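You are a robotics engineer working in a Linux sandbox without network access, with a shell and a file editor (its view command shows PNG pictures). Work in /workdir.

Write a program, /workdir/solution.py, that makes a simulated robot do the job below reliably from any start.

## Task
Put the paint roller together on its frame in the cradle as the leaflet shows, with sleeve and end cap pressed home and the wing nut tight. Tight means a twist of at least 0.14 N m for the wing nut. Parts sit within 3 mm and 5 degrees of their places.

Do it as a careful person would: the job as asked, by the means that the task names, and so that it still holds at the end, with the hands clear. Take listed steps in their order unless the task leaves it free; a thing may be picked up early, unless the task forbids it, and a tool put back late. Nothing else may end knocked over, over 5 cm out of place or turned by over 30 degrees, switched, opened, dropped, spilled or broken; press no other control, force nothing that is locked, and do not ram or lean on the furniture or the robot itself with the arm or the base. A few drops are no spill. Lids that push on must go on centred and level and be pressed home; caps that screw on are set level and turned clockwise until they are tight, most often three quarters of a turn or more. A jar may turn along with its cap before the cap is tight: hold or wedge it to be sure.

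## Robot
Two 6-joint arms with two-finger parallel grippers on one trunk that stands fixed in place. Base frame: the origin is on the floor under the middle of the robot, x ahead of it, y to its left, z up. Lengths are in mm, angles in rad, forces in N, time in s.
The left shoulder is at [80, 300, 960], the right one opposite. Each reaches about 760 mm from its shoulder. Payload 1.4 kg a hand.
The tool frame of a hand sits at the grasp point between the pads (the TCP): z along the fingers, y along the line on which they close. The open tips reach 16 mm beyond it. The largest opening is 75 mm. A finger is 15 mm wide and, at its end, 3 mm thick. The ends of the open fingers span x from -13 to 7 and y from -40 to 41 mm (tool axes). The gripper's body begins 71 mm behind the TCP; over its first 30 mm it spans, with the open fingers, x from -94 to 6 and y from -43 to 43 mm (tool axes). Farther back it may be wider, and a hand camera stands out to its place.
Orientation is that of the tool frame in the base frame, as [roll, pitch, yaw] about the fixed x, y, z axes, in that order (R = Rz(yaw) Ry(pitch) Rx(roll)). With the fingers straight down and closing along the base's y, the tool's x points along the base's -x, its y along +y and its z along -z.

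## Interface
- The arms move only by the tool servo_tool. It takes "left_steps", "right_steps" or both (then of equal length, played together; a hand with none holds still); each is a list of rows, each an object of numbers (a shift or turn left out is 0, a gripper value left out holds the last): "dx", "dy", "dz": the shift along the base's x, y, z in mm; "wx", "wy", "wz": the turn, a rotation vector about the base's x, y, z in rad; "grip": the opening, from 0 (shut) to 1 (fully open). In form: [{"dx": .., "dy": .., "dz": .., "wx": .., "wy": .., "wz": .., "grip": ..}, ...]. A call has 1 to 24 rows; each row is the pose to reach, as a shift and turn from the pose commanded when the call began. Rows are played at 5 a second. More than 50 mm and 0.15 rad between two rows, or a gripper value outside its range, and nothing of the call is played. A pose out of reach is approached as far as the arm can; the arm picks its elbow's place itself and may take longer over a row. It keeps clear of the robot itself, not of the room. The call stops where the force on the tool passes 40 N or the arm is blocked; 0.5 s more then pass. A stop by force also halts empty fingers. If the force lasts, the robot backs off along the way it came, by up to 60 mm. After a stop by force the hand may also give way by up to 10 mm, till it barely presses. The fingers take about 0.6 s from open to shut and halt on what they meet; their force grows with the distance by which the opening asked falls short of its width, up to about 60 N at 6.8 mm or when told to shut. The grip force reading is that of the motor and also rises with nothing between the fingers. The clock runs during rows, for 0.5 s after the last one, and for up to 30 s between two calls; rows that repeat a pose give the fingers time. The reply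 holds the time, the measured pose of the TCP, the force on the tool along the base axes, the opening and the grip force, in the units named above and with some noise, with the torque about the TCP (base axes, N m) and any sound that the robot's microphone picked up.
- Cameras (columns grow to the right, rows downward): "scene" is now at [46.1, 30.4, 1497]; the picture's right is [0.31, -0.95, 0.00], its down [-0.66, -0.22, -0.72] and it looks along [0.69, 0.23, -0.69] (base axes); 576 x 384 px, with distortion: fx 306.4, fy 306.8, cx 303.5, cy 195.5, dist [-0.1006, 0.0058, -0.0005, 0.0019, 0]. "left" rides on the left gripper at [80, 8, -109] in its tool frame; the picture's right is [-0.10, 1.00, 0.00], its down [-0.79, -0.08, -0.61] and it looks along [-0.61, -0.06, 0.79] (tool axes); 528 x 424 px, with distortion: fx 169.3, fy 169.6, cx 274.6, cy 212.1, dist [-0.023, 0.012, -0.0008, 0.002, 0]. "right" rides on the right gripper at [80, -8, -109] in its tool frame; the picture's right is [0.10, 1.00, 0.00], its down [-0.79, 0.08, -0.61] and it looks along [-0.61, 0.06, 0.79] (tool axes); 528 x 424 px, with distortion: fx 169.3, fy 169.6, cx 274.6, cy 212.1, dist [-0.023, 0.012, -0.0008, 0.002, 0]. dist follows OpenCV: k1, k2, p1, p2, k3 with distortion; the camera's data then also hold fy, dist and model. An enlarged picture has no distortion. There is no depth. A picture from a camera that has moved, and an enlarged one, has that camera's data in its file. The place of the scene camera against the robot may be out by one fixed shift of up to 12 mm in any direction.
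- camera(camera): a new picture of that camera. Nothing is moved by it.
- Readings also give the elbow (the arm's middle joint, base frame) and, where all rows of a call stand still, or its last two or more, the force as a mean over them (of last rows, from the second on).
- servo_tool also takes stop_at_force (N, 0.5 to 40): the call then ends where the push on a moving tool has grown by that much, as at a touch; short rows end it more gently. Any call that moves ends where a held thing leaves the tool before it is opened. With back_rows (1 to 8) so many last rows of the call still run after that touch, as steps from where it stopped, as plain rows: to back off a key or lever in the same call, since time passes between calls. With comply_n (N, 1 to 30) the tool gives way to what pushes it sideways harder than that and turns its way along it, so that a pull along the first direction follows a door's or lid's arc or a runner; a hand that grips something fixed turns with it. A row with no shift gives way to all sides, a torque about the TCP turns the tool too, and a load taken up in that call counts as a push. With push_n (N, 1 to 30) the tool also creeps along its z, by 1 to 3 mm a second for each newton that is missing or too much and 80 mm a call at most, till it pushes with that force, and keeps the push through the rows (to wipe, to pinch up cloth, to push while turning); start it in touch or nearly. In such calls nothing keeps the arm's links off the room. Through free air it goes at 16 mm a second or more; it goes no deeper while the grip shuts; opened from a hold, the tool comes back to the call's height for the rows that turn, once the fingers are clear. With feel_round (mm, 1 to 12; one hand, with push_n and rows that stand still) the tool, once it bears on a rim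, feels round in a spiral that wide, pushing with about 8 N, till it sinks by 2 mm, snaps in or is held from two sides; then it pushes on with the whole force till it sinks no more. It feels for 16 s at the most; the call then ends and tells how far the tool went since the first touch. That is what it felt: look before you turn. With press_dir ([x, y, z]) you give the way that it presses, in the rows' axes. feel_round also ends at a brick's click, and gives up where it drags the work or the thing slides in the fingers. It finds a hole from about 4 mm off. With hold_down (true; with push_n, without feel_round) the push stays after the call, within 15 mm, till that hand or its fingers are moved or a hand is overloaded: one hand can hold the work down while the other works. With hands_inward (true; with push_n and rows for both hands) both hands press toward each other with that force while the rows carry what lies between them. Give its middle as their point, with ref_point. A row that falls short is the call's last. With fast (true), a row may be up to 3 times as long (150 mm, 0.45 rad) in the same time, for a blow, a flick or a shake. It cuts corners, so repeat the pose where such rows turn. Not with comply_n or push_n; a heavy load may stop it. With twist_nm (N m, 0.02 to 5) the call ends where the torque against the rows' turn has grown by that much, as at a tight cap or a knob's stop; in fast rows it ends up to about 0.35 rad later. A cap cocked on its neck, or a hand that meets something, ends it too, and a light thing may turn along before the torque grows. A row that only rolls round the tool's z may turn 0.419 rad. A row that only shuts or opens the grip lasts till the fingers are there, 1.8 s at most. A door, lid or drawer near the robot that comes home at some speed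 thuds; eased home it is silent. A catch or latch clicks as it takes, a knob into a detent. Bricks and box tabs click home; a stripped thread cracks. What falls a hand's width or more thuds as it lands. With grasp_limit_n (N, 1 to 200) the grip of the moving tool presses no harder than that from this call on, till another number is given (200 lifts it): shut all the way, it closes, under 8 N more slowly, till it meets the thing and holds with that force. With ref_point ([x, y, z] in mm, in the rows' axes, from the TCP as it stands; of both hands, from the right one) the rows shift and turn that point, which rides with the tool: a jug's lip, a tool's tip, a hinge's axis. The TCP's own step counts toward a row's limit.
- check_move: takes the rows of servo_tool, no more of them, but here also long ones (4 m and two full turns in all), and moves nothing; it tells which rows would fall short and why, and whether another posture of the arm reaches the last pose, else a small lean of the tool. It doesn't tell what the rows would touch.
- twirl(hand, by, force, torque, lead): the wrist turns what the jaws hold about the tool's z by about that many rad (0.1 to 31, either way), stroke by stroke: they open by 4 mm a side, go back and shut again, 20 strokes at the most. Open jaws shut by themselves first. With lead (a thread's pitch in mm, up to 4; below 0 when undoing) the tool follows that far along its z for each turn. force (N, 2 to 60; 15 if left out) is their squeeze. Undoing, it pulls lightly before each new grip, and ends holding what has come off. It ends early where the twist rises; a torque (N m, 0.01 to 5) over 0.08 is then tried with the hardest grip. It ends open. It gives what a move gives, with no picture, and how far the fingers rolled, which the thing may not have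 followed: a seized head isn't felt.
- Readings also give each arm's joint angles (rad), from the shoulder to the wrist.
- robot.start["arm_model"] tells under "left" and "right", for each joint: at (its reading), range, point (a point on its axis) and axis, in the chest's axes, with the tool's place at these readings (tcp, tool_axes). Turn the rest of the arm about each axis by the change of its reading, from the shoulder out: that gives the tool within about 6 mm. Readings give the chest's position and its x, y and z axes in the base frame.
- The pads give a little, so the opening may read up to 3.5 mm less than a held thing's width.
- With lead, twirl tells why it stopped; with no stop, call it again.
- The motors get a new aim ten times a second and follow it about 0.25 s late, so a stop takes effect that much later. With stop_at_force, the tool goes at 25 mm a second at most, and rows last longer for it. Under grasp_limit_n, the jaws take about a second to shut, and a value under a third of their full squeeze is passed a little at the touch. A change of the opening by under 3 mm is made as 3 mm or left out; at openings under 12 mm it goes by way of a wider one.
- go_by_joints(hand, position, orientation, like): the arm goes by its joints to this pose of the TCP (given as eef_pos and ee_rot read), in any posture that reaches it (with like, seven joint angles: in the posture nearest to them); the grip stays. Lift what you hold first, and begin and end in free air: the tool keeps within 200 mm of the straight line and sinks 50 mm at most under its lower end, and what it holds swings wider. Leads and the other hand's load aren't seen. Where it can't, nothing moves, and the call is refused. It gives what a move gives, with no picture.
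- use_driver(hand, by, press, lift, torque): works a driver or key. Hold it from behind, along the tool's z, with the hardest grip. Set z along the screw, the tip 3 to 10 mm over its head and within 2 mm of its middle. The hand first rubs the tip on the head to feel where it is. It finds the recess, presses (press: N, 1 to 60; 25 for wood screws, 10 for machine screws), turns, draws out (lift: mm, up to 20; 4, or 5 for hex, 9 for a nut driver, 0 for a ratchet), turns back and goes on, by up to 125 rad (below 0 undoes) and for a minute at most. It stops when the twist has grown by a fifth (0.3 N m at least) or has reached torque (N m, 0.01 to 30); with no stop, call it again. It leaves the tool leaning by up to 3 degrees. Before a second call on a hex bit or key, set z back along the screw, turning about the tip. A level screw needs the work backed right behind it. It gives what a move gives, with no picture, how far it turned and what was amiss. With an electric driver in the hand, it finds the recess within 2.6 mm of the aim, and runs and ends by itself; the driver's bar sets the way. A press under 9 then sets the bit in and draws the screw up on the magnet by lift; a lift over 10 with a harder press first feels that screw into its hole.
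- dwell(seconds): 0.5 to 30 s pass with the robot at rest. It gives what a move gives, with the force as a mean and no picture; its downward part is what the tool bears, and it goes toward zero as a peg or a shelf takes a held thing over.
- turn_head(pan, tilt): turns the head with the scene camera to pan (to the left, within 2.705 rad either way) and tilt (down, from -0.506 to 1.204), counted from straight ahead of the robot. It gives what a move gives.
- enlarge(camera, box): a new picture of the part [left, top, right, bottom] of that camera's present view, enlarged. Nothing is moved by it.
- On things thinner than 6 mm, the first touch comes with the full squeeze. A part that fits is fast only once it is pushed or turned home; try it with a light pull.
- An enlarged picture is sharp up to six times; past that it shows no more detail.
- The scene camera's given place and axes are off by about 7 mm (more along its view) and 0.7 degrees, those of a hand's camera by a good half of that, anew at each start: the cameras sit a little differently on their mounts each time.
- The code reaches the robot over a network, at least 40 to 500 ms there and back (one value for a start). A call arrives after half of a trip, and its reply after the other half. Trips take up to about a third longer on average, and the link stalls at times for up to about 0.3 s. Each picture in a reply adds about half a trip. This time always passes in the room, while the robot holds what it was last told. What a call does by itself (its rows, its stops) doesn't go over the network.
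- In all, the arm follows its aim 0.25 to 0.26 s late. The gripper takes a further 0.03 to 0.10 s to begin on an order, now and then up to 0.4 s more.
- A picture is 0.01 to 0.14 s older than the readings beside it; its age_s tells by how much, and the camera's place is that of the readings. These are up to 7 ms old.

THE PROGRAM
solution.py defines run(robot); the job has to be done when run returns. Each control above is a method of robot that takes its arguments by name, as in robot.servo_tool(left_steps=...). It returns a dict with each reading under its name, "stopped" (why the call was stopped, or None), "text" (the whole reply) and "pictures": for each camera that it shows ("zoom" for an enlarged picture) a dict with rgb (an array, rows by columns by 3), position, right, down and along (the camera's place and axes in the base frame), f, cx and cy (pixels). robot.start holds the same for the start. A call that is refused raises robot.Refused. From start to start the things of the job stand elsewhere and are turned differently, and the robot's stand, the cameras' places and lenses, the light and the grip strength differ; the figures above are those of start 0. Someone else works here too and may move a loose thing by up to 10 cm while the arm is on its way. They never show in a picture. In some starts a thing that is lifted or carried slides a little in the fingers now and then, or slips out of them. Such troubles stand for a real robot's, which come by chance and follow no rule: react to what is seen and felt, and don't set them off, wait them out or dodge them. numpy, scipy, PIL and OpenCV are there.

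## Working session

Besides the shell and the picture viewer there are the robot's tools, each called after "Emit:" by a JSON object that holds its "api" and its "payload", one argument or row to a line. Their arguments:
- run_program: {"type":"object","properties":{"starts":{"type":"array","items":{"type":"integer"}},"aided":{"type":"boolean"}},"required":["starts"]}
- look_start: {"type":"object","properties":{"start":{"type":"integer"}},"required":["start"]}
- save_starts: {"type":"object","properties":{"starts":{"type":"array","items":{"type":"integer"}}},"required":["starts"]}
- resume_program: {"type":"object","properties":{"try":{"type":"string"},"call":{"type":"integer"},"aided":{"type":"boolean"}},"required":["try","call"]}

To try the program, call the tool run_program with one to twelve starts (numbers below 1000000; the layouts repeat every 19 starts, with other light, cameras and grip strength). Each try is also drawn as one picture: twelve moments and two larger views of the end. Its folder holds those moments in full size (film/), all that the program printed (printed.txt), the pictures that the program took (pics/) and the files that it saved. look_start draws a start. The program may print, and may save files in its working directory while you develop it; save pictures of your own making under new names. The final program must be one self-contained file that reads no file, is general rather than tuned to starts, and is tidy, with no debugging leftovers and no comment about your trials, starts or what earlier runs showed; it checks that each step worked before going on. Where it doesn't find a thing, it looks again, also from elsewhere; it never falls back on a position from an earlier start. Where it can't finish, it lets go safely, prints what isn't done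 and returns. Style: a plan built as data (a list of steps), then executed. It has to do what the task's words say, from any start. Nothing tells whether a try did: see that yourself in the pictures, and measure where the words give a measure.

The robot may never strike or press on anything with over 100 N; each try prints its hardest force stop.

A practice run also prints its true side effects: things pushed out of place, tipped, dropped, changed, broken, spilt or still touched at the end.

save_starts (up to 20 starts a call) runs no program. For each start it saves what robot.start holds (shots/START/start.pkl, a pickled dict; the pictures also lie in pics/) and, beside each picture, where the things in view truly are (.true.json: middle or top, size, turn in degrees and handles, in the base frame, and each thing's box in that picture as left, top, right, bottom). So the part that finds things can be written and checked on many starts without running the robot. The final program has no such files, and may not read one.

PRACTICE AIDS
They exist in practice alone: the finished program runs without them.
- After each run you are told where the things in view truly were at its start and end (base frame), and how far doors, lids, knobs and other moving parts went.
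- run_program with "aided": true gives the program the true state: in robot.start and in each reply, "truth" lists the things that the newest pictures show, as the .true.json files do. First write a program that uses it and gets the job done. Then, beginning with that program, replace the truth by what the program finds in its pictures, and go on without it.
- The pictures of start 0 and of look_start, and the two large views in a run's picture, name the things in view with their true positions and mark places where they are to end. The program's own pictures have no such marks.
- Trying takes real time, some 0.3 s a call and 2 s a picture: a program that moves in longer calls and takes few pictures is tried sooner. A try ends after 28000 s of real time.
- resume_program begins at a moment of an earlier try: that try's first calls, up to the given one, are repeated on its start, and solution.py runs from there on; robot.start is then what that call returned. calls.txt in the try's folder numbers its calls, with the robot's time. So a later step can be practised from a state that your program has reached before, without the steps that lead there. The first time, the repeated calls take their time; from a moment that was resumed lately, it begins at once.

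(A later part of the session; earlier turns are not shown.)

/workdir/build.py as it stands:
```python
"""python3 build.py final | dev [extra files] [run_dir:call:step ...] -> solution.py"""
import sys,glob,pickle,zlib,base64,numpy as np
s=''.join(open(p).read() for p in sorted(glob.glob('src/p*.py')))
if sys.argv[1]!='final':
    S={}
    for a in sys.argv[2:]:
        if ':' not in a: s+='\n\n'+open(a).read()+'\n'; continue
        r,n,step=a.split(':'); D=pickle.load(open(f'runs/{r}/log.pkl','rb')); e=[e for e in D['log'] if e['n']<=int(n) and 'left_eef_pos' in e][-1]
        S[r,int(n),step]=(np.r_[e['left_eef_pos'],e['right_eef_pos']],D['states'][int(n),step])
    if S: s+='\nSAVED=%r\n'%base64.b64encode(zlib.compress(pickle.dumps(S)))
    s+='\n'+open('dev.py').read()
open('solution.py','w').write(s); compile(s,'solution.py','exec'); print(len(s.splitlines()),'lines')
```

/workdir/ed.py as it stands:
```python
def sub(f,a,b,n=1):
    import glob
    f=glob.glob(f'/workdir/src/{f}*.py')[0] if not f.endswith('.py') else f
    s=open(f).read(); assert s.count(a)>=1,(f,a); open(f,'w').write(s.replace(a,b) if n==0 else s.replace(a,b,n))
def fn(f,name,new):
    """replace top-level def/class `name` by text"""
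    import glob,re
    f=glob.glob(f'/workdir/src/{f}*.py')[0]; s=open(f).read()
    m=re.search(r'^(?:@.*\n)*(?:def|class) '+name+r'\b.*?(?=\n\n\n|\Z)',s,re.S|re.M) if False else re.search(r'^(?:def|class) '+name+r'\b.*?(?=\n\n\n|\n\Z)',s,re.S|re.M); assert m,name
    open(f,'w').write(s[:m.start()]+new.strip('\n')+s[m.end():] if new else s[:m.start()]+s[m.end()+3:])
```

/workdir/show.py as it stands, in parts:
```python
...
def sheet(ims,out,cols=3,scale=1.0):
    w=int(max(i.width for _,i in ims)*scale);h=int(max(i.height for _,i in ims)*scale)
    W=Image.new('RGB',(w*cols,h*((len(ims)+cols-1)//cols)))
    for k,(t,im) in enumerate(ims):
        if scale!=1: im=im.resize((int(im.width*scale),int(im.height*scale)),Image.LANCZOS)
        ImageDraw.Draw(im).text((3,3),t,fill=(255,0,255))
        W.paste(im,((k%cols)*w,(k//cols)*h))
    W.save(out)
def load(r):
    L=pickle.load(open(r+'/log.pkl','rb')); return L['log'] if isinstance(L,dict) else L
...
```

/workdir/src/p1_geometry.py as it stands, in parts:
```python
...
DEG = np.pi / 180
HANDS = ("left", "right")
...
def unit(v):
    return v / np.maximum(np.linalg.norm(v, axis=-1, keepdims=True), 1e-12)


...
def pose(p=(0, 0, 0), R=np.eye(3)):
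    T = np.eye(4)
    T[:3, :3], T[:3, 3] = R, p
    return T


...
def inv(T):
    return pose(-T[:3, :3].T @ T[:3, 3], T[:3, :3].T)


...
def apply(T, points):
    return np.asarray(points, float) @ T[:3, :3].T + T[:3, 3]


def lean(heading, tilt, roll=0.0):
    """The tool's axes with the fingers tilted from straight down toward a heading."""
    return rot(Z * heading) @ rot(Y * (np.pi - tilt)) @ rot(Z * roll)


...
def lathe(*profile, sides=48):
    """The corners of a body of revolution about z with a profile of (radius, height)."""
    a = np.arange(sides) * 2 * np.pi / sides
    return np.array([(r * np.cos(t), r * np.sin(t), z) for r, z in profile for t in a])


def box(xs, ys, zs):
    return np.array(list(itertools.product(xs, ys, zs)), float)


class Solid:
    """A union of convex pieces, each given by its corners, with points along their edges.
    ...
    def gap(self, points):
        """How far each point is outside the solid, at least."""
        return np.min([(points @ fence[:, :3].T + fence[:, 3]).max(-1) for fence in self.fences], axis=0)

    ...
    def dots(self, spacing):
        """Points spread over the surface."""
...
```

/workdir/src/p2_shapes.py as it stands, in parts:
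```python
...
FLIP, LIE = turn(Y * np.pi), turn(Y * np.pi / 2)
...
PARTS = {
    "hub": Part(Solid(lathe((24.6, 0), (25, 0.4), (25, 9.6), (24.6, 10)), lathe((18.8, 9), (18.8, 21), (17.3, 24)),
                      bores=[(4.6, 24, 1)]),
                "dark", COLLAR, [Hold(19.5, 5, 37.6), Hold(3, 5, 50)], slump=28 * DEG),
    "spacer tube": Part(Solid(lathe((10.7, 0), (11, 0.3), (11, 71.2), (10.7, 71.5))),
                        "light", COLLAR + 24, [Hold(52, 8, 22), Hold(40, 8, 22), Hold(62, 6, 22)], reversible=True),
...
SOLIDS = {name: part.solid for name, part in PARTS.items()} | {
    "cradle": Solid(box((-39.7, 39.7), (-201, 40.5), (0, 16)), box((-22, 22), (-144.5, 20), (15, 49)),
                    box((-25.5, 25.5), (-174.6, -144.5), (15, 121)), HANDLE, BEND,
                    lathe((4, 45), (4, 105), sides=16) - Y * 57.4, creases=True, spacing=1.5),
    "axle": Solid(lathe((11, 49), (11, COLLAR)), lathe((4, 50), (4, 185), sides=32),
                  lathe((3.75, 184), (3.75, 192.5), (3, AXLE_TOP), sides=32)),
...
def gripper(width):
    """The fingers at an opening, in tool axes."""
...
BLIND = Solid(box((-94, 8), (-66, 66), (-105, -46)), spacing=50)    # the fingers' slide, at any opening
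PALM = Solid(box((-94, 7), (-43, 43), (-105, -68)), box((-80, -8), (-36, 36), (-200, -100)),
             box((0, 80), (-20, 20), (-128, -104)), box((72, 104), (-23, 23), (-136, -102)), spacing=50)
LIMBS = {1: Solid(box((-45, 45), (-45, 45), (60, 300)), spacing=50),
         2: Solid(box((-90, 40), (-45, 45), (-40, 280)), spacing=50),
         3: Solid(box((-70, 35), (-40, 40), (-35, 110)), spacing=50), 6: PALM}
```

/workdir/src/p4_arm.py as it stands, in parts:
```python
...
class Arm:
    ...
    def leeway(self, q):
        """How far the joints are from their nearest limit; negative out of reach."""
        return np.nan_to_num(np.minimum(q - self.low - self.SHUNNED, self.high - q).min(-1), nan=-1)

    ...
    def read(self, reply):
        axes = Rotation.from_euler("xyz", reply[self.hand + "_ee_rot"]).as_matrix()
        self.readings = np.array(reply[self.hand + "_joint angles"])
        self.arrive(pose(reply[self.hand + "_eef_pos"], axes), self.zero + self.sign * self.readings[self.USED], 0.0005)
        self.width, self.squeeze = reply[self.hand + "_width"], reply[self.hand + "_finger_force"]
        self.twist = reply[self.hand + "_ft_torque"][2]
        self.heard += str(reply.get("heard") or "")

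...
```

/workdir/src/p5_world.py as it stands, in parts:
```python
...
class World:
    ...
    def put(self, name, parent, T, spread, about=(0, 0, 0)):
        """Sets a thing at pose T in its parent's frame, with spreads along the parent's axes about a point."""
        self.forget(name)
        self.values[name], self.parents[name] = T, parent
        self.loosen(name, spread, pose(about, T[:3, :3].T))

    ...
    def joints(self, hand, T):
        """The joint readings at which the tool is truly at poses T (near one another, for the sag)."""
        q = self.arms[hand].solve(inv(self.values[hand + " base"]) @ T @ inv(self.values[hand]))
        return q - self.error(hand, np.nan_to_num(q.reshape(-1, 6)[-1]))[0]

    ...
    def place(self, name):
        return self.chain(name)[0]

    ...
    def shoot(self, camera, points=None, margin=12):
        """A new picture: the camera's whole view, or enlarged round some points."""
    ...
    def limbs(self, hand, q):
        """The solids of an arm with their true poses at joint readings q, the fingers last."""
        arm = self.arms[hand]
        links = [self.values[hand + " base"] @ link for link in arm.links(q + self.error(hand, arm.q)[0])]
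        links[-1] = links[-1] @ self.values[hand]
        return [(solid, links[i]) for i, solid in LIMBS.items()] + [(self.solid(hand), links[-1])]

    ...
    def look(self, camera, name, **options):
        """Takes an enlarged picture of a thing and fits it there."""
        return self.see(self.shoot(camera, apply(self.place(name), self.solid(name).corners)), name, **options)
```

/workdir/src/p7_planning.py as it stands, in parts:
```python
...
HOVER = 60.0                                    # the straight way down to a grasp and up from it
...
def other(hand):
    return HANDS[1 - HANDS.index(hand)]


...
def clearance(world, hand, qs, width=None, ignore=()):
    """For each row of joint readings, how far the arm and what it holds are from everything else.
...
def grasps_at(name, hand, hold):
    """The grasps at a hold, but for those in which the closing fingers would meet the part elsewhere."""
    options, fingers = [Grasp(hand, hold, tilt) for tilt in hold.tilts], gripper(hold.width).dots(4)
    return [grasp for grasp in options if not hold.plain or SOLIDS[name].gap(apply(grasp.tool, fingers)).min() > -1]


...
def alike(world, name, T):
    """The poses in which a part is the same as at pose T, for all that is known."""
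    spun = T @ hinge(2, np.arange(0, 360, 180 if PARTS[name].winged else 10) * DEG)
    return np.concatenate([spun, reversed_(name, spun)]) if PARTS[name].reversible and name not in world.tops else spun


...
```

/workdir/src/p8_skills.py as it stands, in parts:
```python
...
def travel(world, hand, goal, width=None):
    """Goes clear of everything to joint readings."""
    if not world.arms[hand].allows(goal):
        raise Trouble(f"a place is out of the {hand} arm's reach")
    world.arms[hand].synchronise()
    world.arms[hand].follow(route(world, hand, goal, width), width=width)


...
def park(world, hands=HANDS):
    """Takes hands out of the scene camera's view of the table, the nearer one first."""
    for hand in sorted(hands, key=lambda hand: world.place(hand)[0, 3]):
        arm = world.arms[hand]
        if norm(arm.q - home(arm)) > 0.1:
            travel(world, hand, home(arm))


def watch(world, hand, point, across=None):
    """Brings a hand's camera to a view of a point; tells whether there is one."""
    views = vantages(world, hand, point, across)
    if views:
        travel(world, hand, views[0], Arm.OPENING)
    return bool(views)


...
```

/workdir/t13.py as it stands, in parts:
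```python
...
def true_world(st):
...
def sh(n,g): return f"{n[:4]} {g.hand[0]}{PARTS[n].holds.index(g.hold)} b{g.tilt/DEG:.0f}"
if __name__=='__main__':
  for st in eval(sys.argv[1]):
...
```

```bash
cd /workdir; cat > t18.py <<'E'
exec(open('t13.py').read().split("if __name__")[0])
st,n=int(sys.argv[1]),sys.argv[2]; w=true_world(st)
if len(sys.argv)<4:
  for m,p in PARTS.items():
    if m==n: break
    w.put(m,'axle',pose(Z*p.seat),np.zeros(6))
T=w.place(n); pl=alike(w,n,T)
def who(hand,q,op):
    L=w.limbs(hand,q); L[-1]=(gripper(op),L[-1][1]); B=[(f'L{i+1}',s,T) for i,(s,T) in enumerate(L[:3])]+[(f'palm{i}',Solid(p,spacing=50),L[3][1]) for i,p in enumerate(PALM.pieces)]+[('fing',*L[4])]
    r=[]
    for nm,s,T in B:
        pts=apply(T,s.dots(8)); r+=[(round(SOLIDS[o].gap(apply(inv(w.place(o)),pts)).min()),nm,o) for o in SOLIDS if o in w.values and o!=n]+[(round(pts[:,2].min()-740+5*(nm=='fing')),nm,'table')]
    return ' '.join(f'{a}:{b}-{c[:4]}' for a,b,c in sorted(r)[:3])
res=[]
for hand in HANDS:
  for k,h in enumerate(PARTS[n].holds):
    for g in grasps_at(n,hand,h):
        tools=pl@g.tool; q=w.joints(hand,tools); q2=w.joints(hand,pose(Z*HOVER)@pl@g.before); l=np.minimum(w.arms[hand].leeway(q),w.arms[hand].leeway(q2)); ok=l>-0.1
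        if ok.any():
            c=clearance(w,hand,q[ok],h.opening,(n,other(hand))); c2=clearance(w,hand,q2[ok],h.opening,(n,other(hand))); m=np.minimum(c,c2)+np.minimum(l[ok]-.04,0)*30; i=np.argmax(m)
            res.append((m[i],f'{hand[0]}{k} {g.tilt/DEG:.0f}: c {c[i]:.1f}/{c2[i]:.0f} l{l[ok][i]:.2f} q{(q[ok][i]/DEG).round()}',hand,q[ok][i],q2[ok][i],h.opening))
for m,t,hand,q,q2,op in sorted(res,key=lambda r:-r[0])[:5]: print(t,who(hand,q,op),'|',who(hand,q2,op))
E
for a in "7 hub" "12 bush early" "14 spacer\ tube early" "5 sleeve early"; do echo $a; eval python3 t18.py $a; done
```

```text
7 hub
l0 44: c 0.3/19 l0.23 q[-18.  70.  37.  29.  -9.  -9.] 3:palm3-slee 6:fing-crad 8:palm2-slee | 19:fing-axle 29:L3-axle 31:palm0-axle
l0 48: c 0.1/20 l0.42 q[-19.  67.  46.  19.  -9.  -9.] 3:palm3-slee 5:fing-crad 7:palm2-slee | 20:fing-axle 27:L3-axle 31:palm0-axle
l1 44: c -0.6/5 l0.17 q[-20.  75.  32.  32. -16. -18.] 0:fing-tabl 1:fing-crad 3:palm3-bush | 10:fing-axle 12:L3-axle 19:palm0-axle
l0 52: c -0.6/19 l0.56 q[-19.  65.  53.  10. -10.  -8.] -1:palm3-bush 3:palm3-slee 4:fing-crad | 20:fing-axle 22:palm3-slee 29:L3-axle
l1 40: c -0.0/14 l0.00 q[-18.  77.  25.  38.  -8.  -9.] 0:fing-crad 1:fing-tabl 3:palm3-slee | 14:fing-axle 27:fing-crad 29:L3-axle
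12 bush early
l0 36: c 3.9/12 l0.09 q[-19.  71.  32.  57.  31.  54.] 4:fing-crad 7:L3-axle 8:fing-tabl | 15:fing-axle 18:palm0-axle 21:L3-axle
l0 40: c 1.7/13 l0.24 q[-18.  69.  38.  51.  34.  54.] 2:fing-crad 6:palm3-hub 8:fing-axle | 14:fing-axle 18:palm0-axle 22:L3-axle
l0 -28: c 3.9/21 l-0.04 q[ -13.   79.   22.   71.   27. -106.] 4:fing-crad 8:fing-tabl 11:palm0-hub | 22:fing-axle 24:fing-crad 26:palm0-axle
l0 32: c 1.6/6 l0.16 q[-21.  69.  35.  53.  23.  43.] 1:L3-axle 2:fing-crad 8:fing-tabl | 8:palm0-axle 10:fing-axle 15:palm1-axle
l1 -144: c 1.5/12 l0.11 q[-19.  72.  32.  56.  31.  54.] 1:fing-crad 2:fing-tabl 7:L3-axle | 15:fing-axle 18:palm0-axle 20:L3-axle
14 spacer\ tube early
r2 40: c 3.0/27 l0.04 q[25. 67. 33. 42. 10. 13.] 2:palm2-crad 3:palm0-crad 5:fing-crad | 30:palm3-crad 31:fing-crad 35:palm2-crad
l2 56: c 0.7/1 l0.04 q[-25.  73.  29.  28.  29.  22.] -2:L3-axle -2:palm1-axle 4:palm2-axle | 4:palm2-axle 10:palm3-axle 13:palm1-axle
r2 44: c -1.0/26 l0.18 q[27. 65. 38. 37. 19. 21.] -2:palm0-crad 4:palm2-crad 5:fing-crad | 26:fing-crad 33:palm3-crad 34:palm2-crad
r2 48: c -2.6/20 l0.47 q[26. 59. 52. 22. 13. 12.] -3:fing-crad -3:palm0-crad 1:palm2-crad | 22:palm3-crad 25:palm2-crad 27:fing-crad
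l0 56: c -3.0/1 l0.06 q[-25.  75.  28.  27.  29.  22.] -2:L3-axle -2:palm1-axle 0:palm2-crad | 4:palm1-axle 4:palm2-axle 9:palm3-axle
5 sleeve early
l1 72: c -5.5/8 l0.06 q[-19.  84.  24.  21.  14. -94.] -5:fing-tabl 11:palm3-axle 12:fing-crad | 11:palm3-axle 21:palm2-axle 33:fing-crad
l3 -108: c -5.5/10 l0.05 q[-20.  84.  23.  22.  13. -94.] -5:fing-tabl 8:fing-crad 13:palm3-axle | 13:palm3-axle 16:palm2-axle 27:fing-crad
l0 72: c -5.5/8 l0.03 q[-21.  85.  22.  22.  13. -94.] -5:fing-tabl 1:fing-crad 11:palm2-axle | 11:palm2-axle 11:palm3-axle 20:fing-crad
l1 -68: c -5.6/7 l0.23 q[-26.  78.  33.  17.  13.  82.] -6:fing-tabl -1:fing-crad 6:palm0-axle | 6:palm0-axle 15:fing-axle 22:fing-crad
l3 112: c -5.6/1 l0.21 q[-27.  78.  32.  17.  12.  82.] -6:fing-tabl -4:fing-crad 0:palm0-axle | 0:palm0-axle 10:fing-axle 17:fing-crad
```

```bash
cd /workdir; cat > x10.py <<'E'
def resumed(world,*a):
    from PIL import Image
    k=0
    for T in (pose((520,40,960),lean(-0.5,70*DEG)),pose((500,30,900),lean(-0.6,15*DEG))):
        park(world,['right']); travel(world,'left',world.joints('left',T),40)
        L=world.limbs('left',world.arms['left'].q); mid=(L[2][1][:3,3]+L[3][1][:3,3])/2
        shots=[]
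        def snap(cam):
            nonlocal k
            L=world.limbs('left',world.arms['left'].q)
            pic=world.shoot(cam,np.vstack([apply(T,s.corners) for s,T in L[2:]]),10); back=inv(world.place(cam+' camera'))
            pickle.dump((pic.rgb,pic.f,pic.c,back,[T for s,T in L]),open(f'limb{k}.pkl','wb')); k+=1
        snap('scene')
        for across in (X,unit(X+Y),unit(X-0.3*Y),None):
            if watch(world,'right',mid,across): world.look('right','cradle'); snap('right')
E
python3 build.py dev x10.py 024_start30:27:mount
```

```text
2148 lines
```

Emit:
{"api": "resume_program", "payload": {
  "try": "024_start30",
  "call": 27
}}

```text
start 30: the program ran to its end; ended at 72 s after 4 calls; force stops 0; side effects: none; picture: runs/042_start30/film.png
truly, at the start (base frame, mm): roller hub middle [445.0, 103.0, 752.0], turned -52.0 degrees; spacer tube middle [577.0, 375.0, 776.0], turned -83.0 degrees; brass bush middle [524.0, 163.0, 744.0], turned 123.0 degrees; roller sleeve middle [552.0, 260.0, 768.0], turned -21.0 degrees; roller end cap middle [439.0, -41.0, 753.0], turned 114.0 degrees; wing nut middle [529.0, -67.0, 749.0], turned -1.0 degrees; paint stirring stick middle [498.0, -590.0, 912.0], turned -93.0 degrees; roller frame middle [610.0, -7.0, 846.0], turned -90.0 degrees
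truly, at the end (base frame, mm): roller hub middle [445.0, 103.0, 752.0], turned -52.0 degrees; spacer tube middle [577.0, 375.0, 776.0], turned -83.0 degrees; brass bush middle [524.0, 163.0, 744.0], turned 123.0 degrees; roller sleeve middle [552.0, 260.0, 768.0], turned -21.0 degrees; roller end cap middle [439.0, -41.0, 753.0], turned 114.0 degrees; wing nut middle [529.0, -67.0, 749.0], turned -1.0 degrees; roller frame middle [610.0, -7.0, 846.0], turned -90.0 degrees; paint roller leaflet middle [849.0, 44.0, 873.0], turned -95.0 degrees; paint stirring stick middle [498.0, -590.0, 912.0], turned -93.0 degrees
calls 4 pics 2 clock 71.5 real 5
```

```bash
cd /workdir; cat runs/042_start30/notes.txt; cat runs/042_start30/calls.txt | tail -6 | cut -c1-200; ls runs/042_start30
```

```text
26 60.7 s enlarge
27 63.5 s enlarge
28 67.9 s servo_tool
29 68.0 s enlarge
30 71.5 s servo_tool
31 71.5 s enlarge
calls.txt
film
film.png
limb0.pkl
limb1.pkl
log.pkl
notes.txt
pics
printed.txt
solution.py
```

```bash
cd /workdir; python3 - <<'E'
from ed import *
sub('x10.py',"if watch(world,'right',mid,across):","old=Solid.hides; Solid.hides=lambda *a,**k:[False]; ok=watch(world,'right',mid,across); Solid.hides=old\n            if ok:")
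E
python3 build.py dev x10.py 024_start30:27:mount
```

```text
2149 lines
```

Emit:
{"api": "resume_program", "payload": {
  "try": "024_start30",
  "call": 27
}}

```text
start 30: the program ran to its end; ended at 101 s after 29 calls; force stops 0; side effects: none; picture: runs/043_start30/film.png
truly, at the start (base frame, mm): roller hub middle [445.0, 103.0, 752.0], turned -52.0 degrees; spacer tube middle [577.0, 375.0, 776.0], turned -83.0 degrees; brass bush middle [524.0, 163.0, 744.0], turned 123.0 degrees; roller sleeve middle [552.0, 260.0, 768.0], turned -21.0 degrees; roller end cap middle [439.0, -41.0, 753.0], turned 114.0 degrees; wing nut middle [529.0, -67.0, 749.0], turned -1.0 degrees; paint stirring stick middle [498.0, -590.0, 912.0], turned -93.0 degrees; roller frame middle [610.0, -7.0, 846.0], turned -90.0 degrees
truly, at the end (base frame, mm): roller hub middle [445.0, 103.0, 752.0], turned -52.0 degrees; spacer tube middle [577.0, 375.0, 776.0], turned -83.0 degrees; brass bush middle [524.0, 163.0, 744.0], turned 123.0 degrees; roller sleeve middle [552.0, 260.0, 768.0], turned -21.0 degrees; roller end cap middle [439.0, -41.0, 753.0], turned 114.0 degrees; wing nut middle [529.0, -67.0, 749.0], turned -1.0 degrees; roller frame middle [610.0, -7.0, 846.0], turned -90.0 degrees; paint roller leaflet middle [849.0, 44.0, 873.0], turned -95.0 degrees
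calls 29 pics 18 clock 100.2 real 30
```

```bash
cd /workdir; cat > t27.py <<'E'
from lib import *
import glob
ims=[]
for f in sorted(glob.glob('runs/043_start30/limb*.pkl')):
    rgb,F,c,back,Ts=pickle.load(open(f,'rb')); im=Image.fromarray(rgb); d=ImageDraw.Draw(im)
    for s,T,col in zip([*LIMBS.values(),gripper(40)],Ts,['blue','cyan','red','lime','yellow']):
        for pc in s.pieces:
            p=apply(back@T,pc)
            if p[:,2].min()<20: continue
            px=p[:,:2]/p[:,2:]*F+c; h=ConvexHull(px); d.polygon([tuple(px[i]) for i in h.vertices],outline=col)
    ims.append((f[-6:],im))
sheet(ims,'v/m1.png',4,0.9)
E
python3 t27.py
```

```text
(no output)
```

View /workdir/v/m1.png

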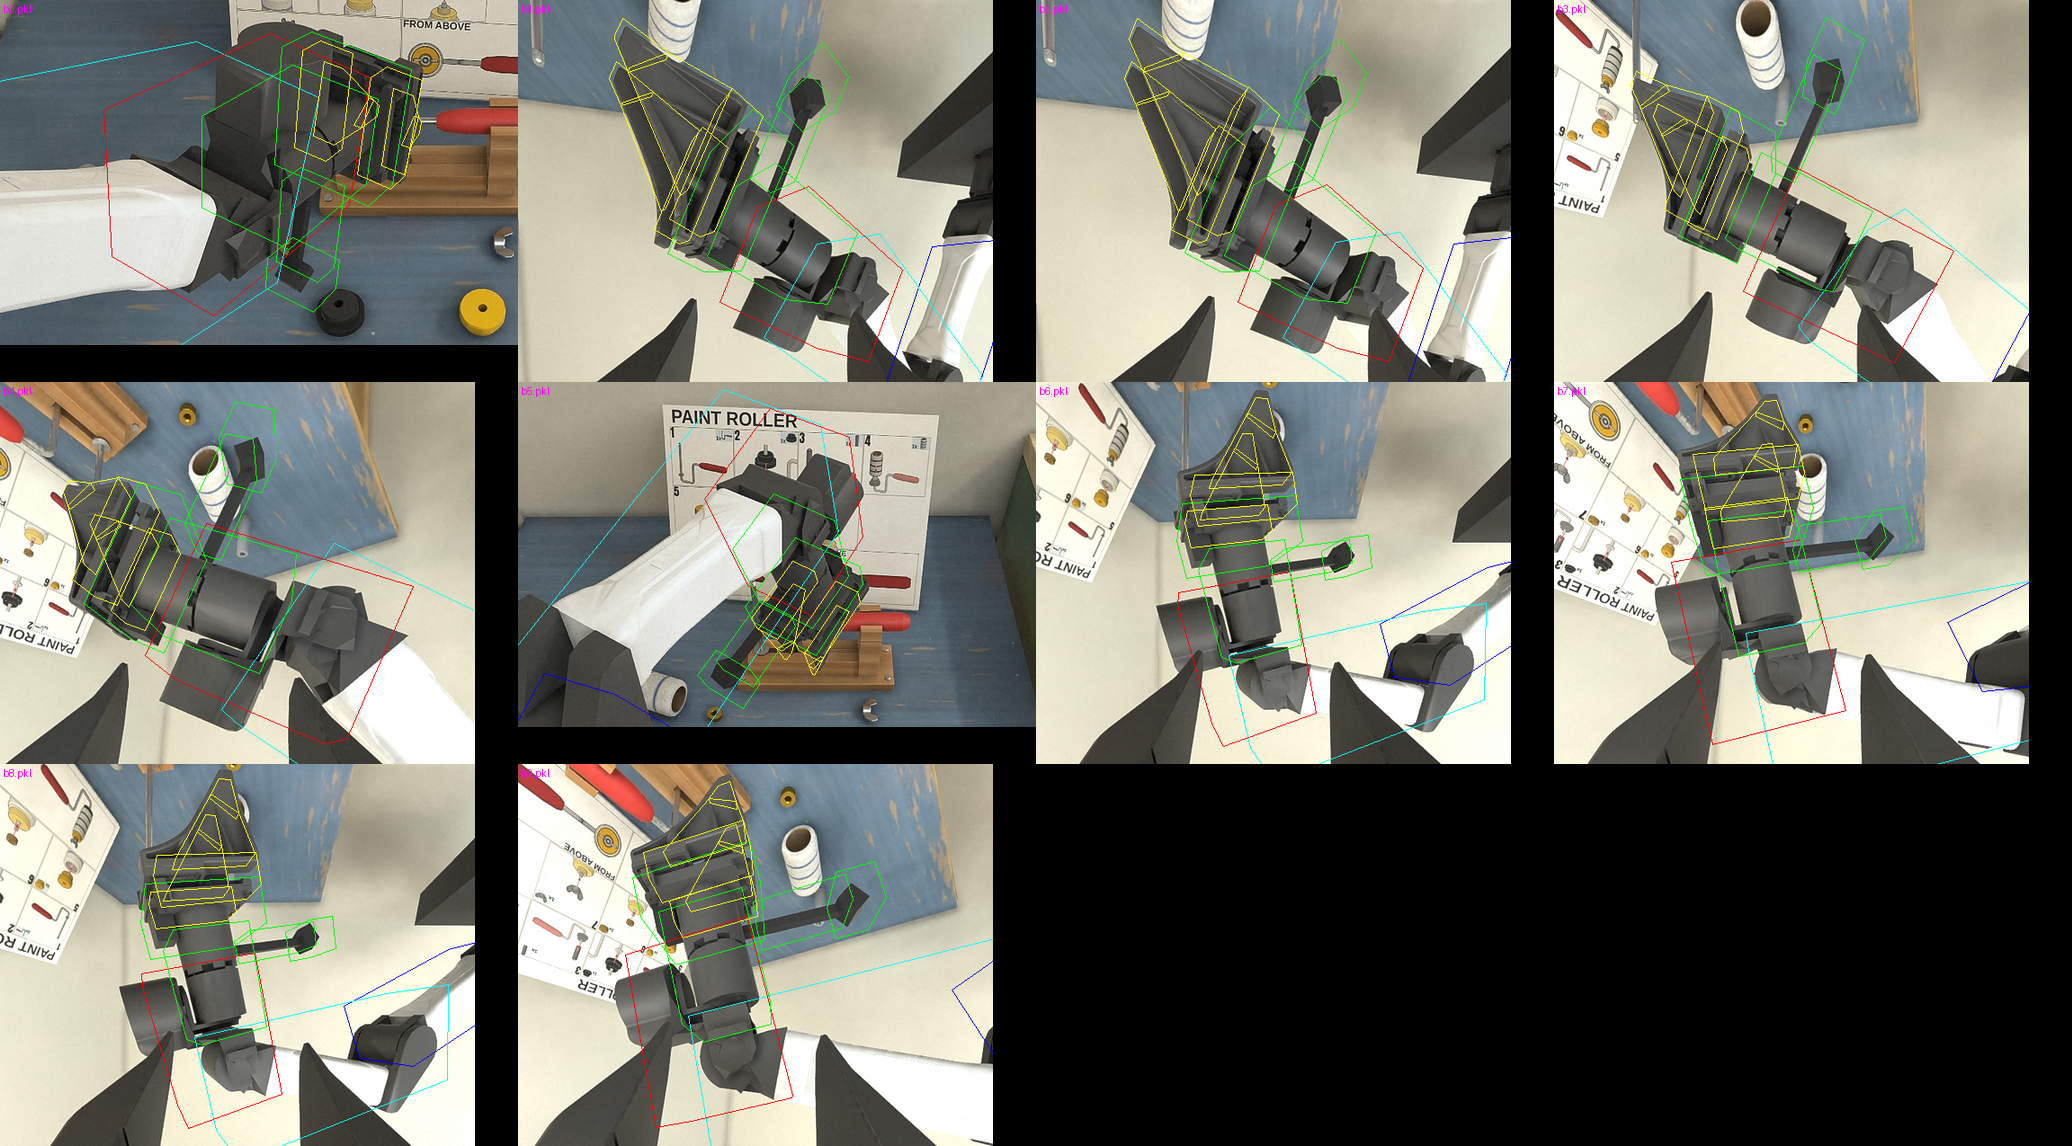

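```bash
cd /workdir; python3 - <<'E'
from ed import *
s=open('src/p2_shapes.py').read(); i=s.index('PALM = Solid')
s=s[:i]+'''PALM = Solid(box((-94, 7), (-43, 43), (-101, -68)), lathe((31, -222), (31, -100), sides=12) - X * 44,
             box((-15, 80), (-12, 12), (-126, -108)), box((72, 101), (-22, 22), (-132, -102)), spacing=50)
WRIST = Solid(box((-50, 32), (-36, 36), (-32, 40)), apply(pose(Z * 74, LIE[:3, :3]), lathe((32, -99), (32, -34), sides=12)),
              spacing=50)
LIMBS = {1: Solid(box((-45, 45), (-45, 45), (60, 305)), spacing=50),
         2: Solid(box((-90, 40), (-45, 45), (-40, 60)), np.vstack([box((-90, -25), (-32, 32), [30]), box((-40, 32), (-32, 32), [240])]),
                  spacing=50), 3: WRIST, 6: PALM}
'''
open('src/p2_shapes.py','w').write(s)
sub('t27.py',"sheet(ims,'v/m1.png',4,0.9)","sheet([ims[i] for i in (0,3,4,5,7,9)],'v/m1.png',3,1.25)")
E
python3 t27.py
```

```text
(no output)
```

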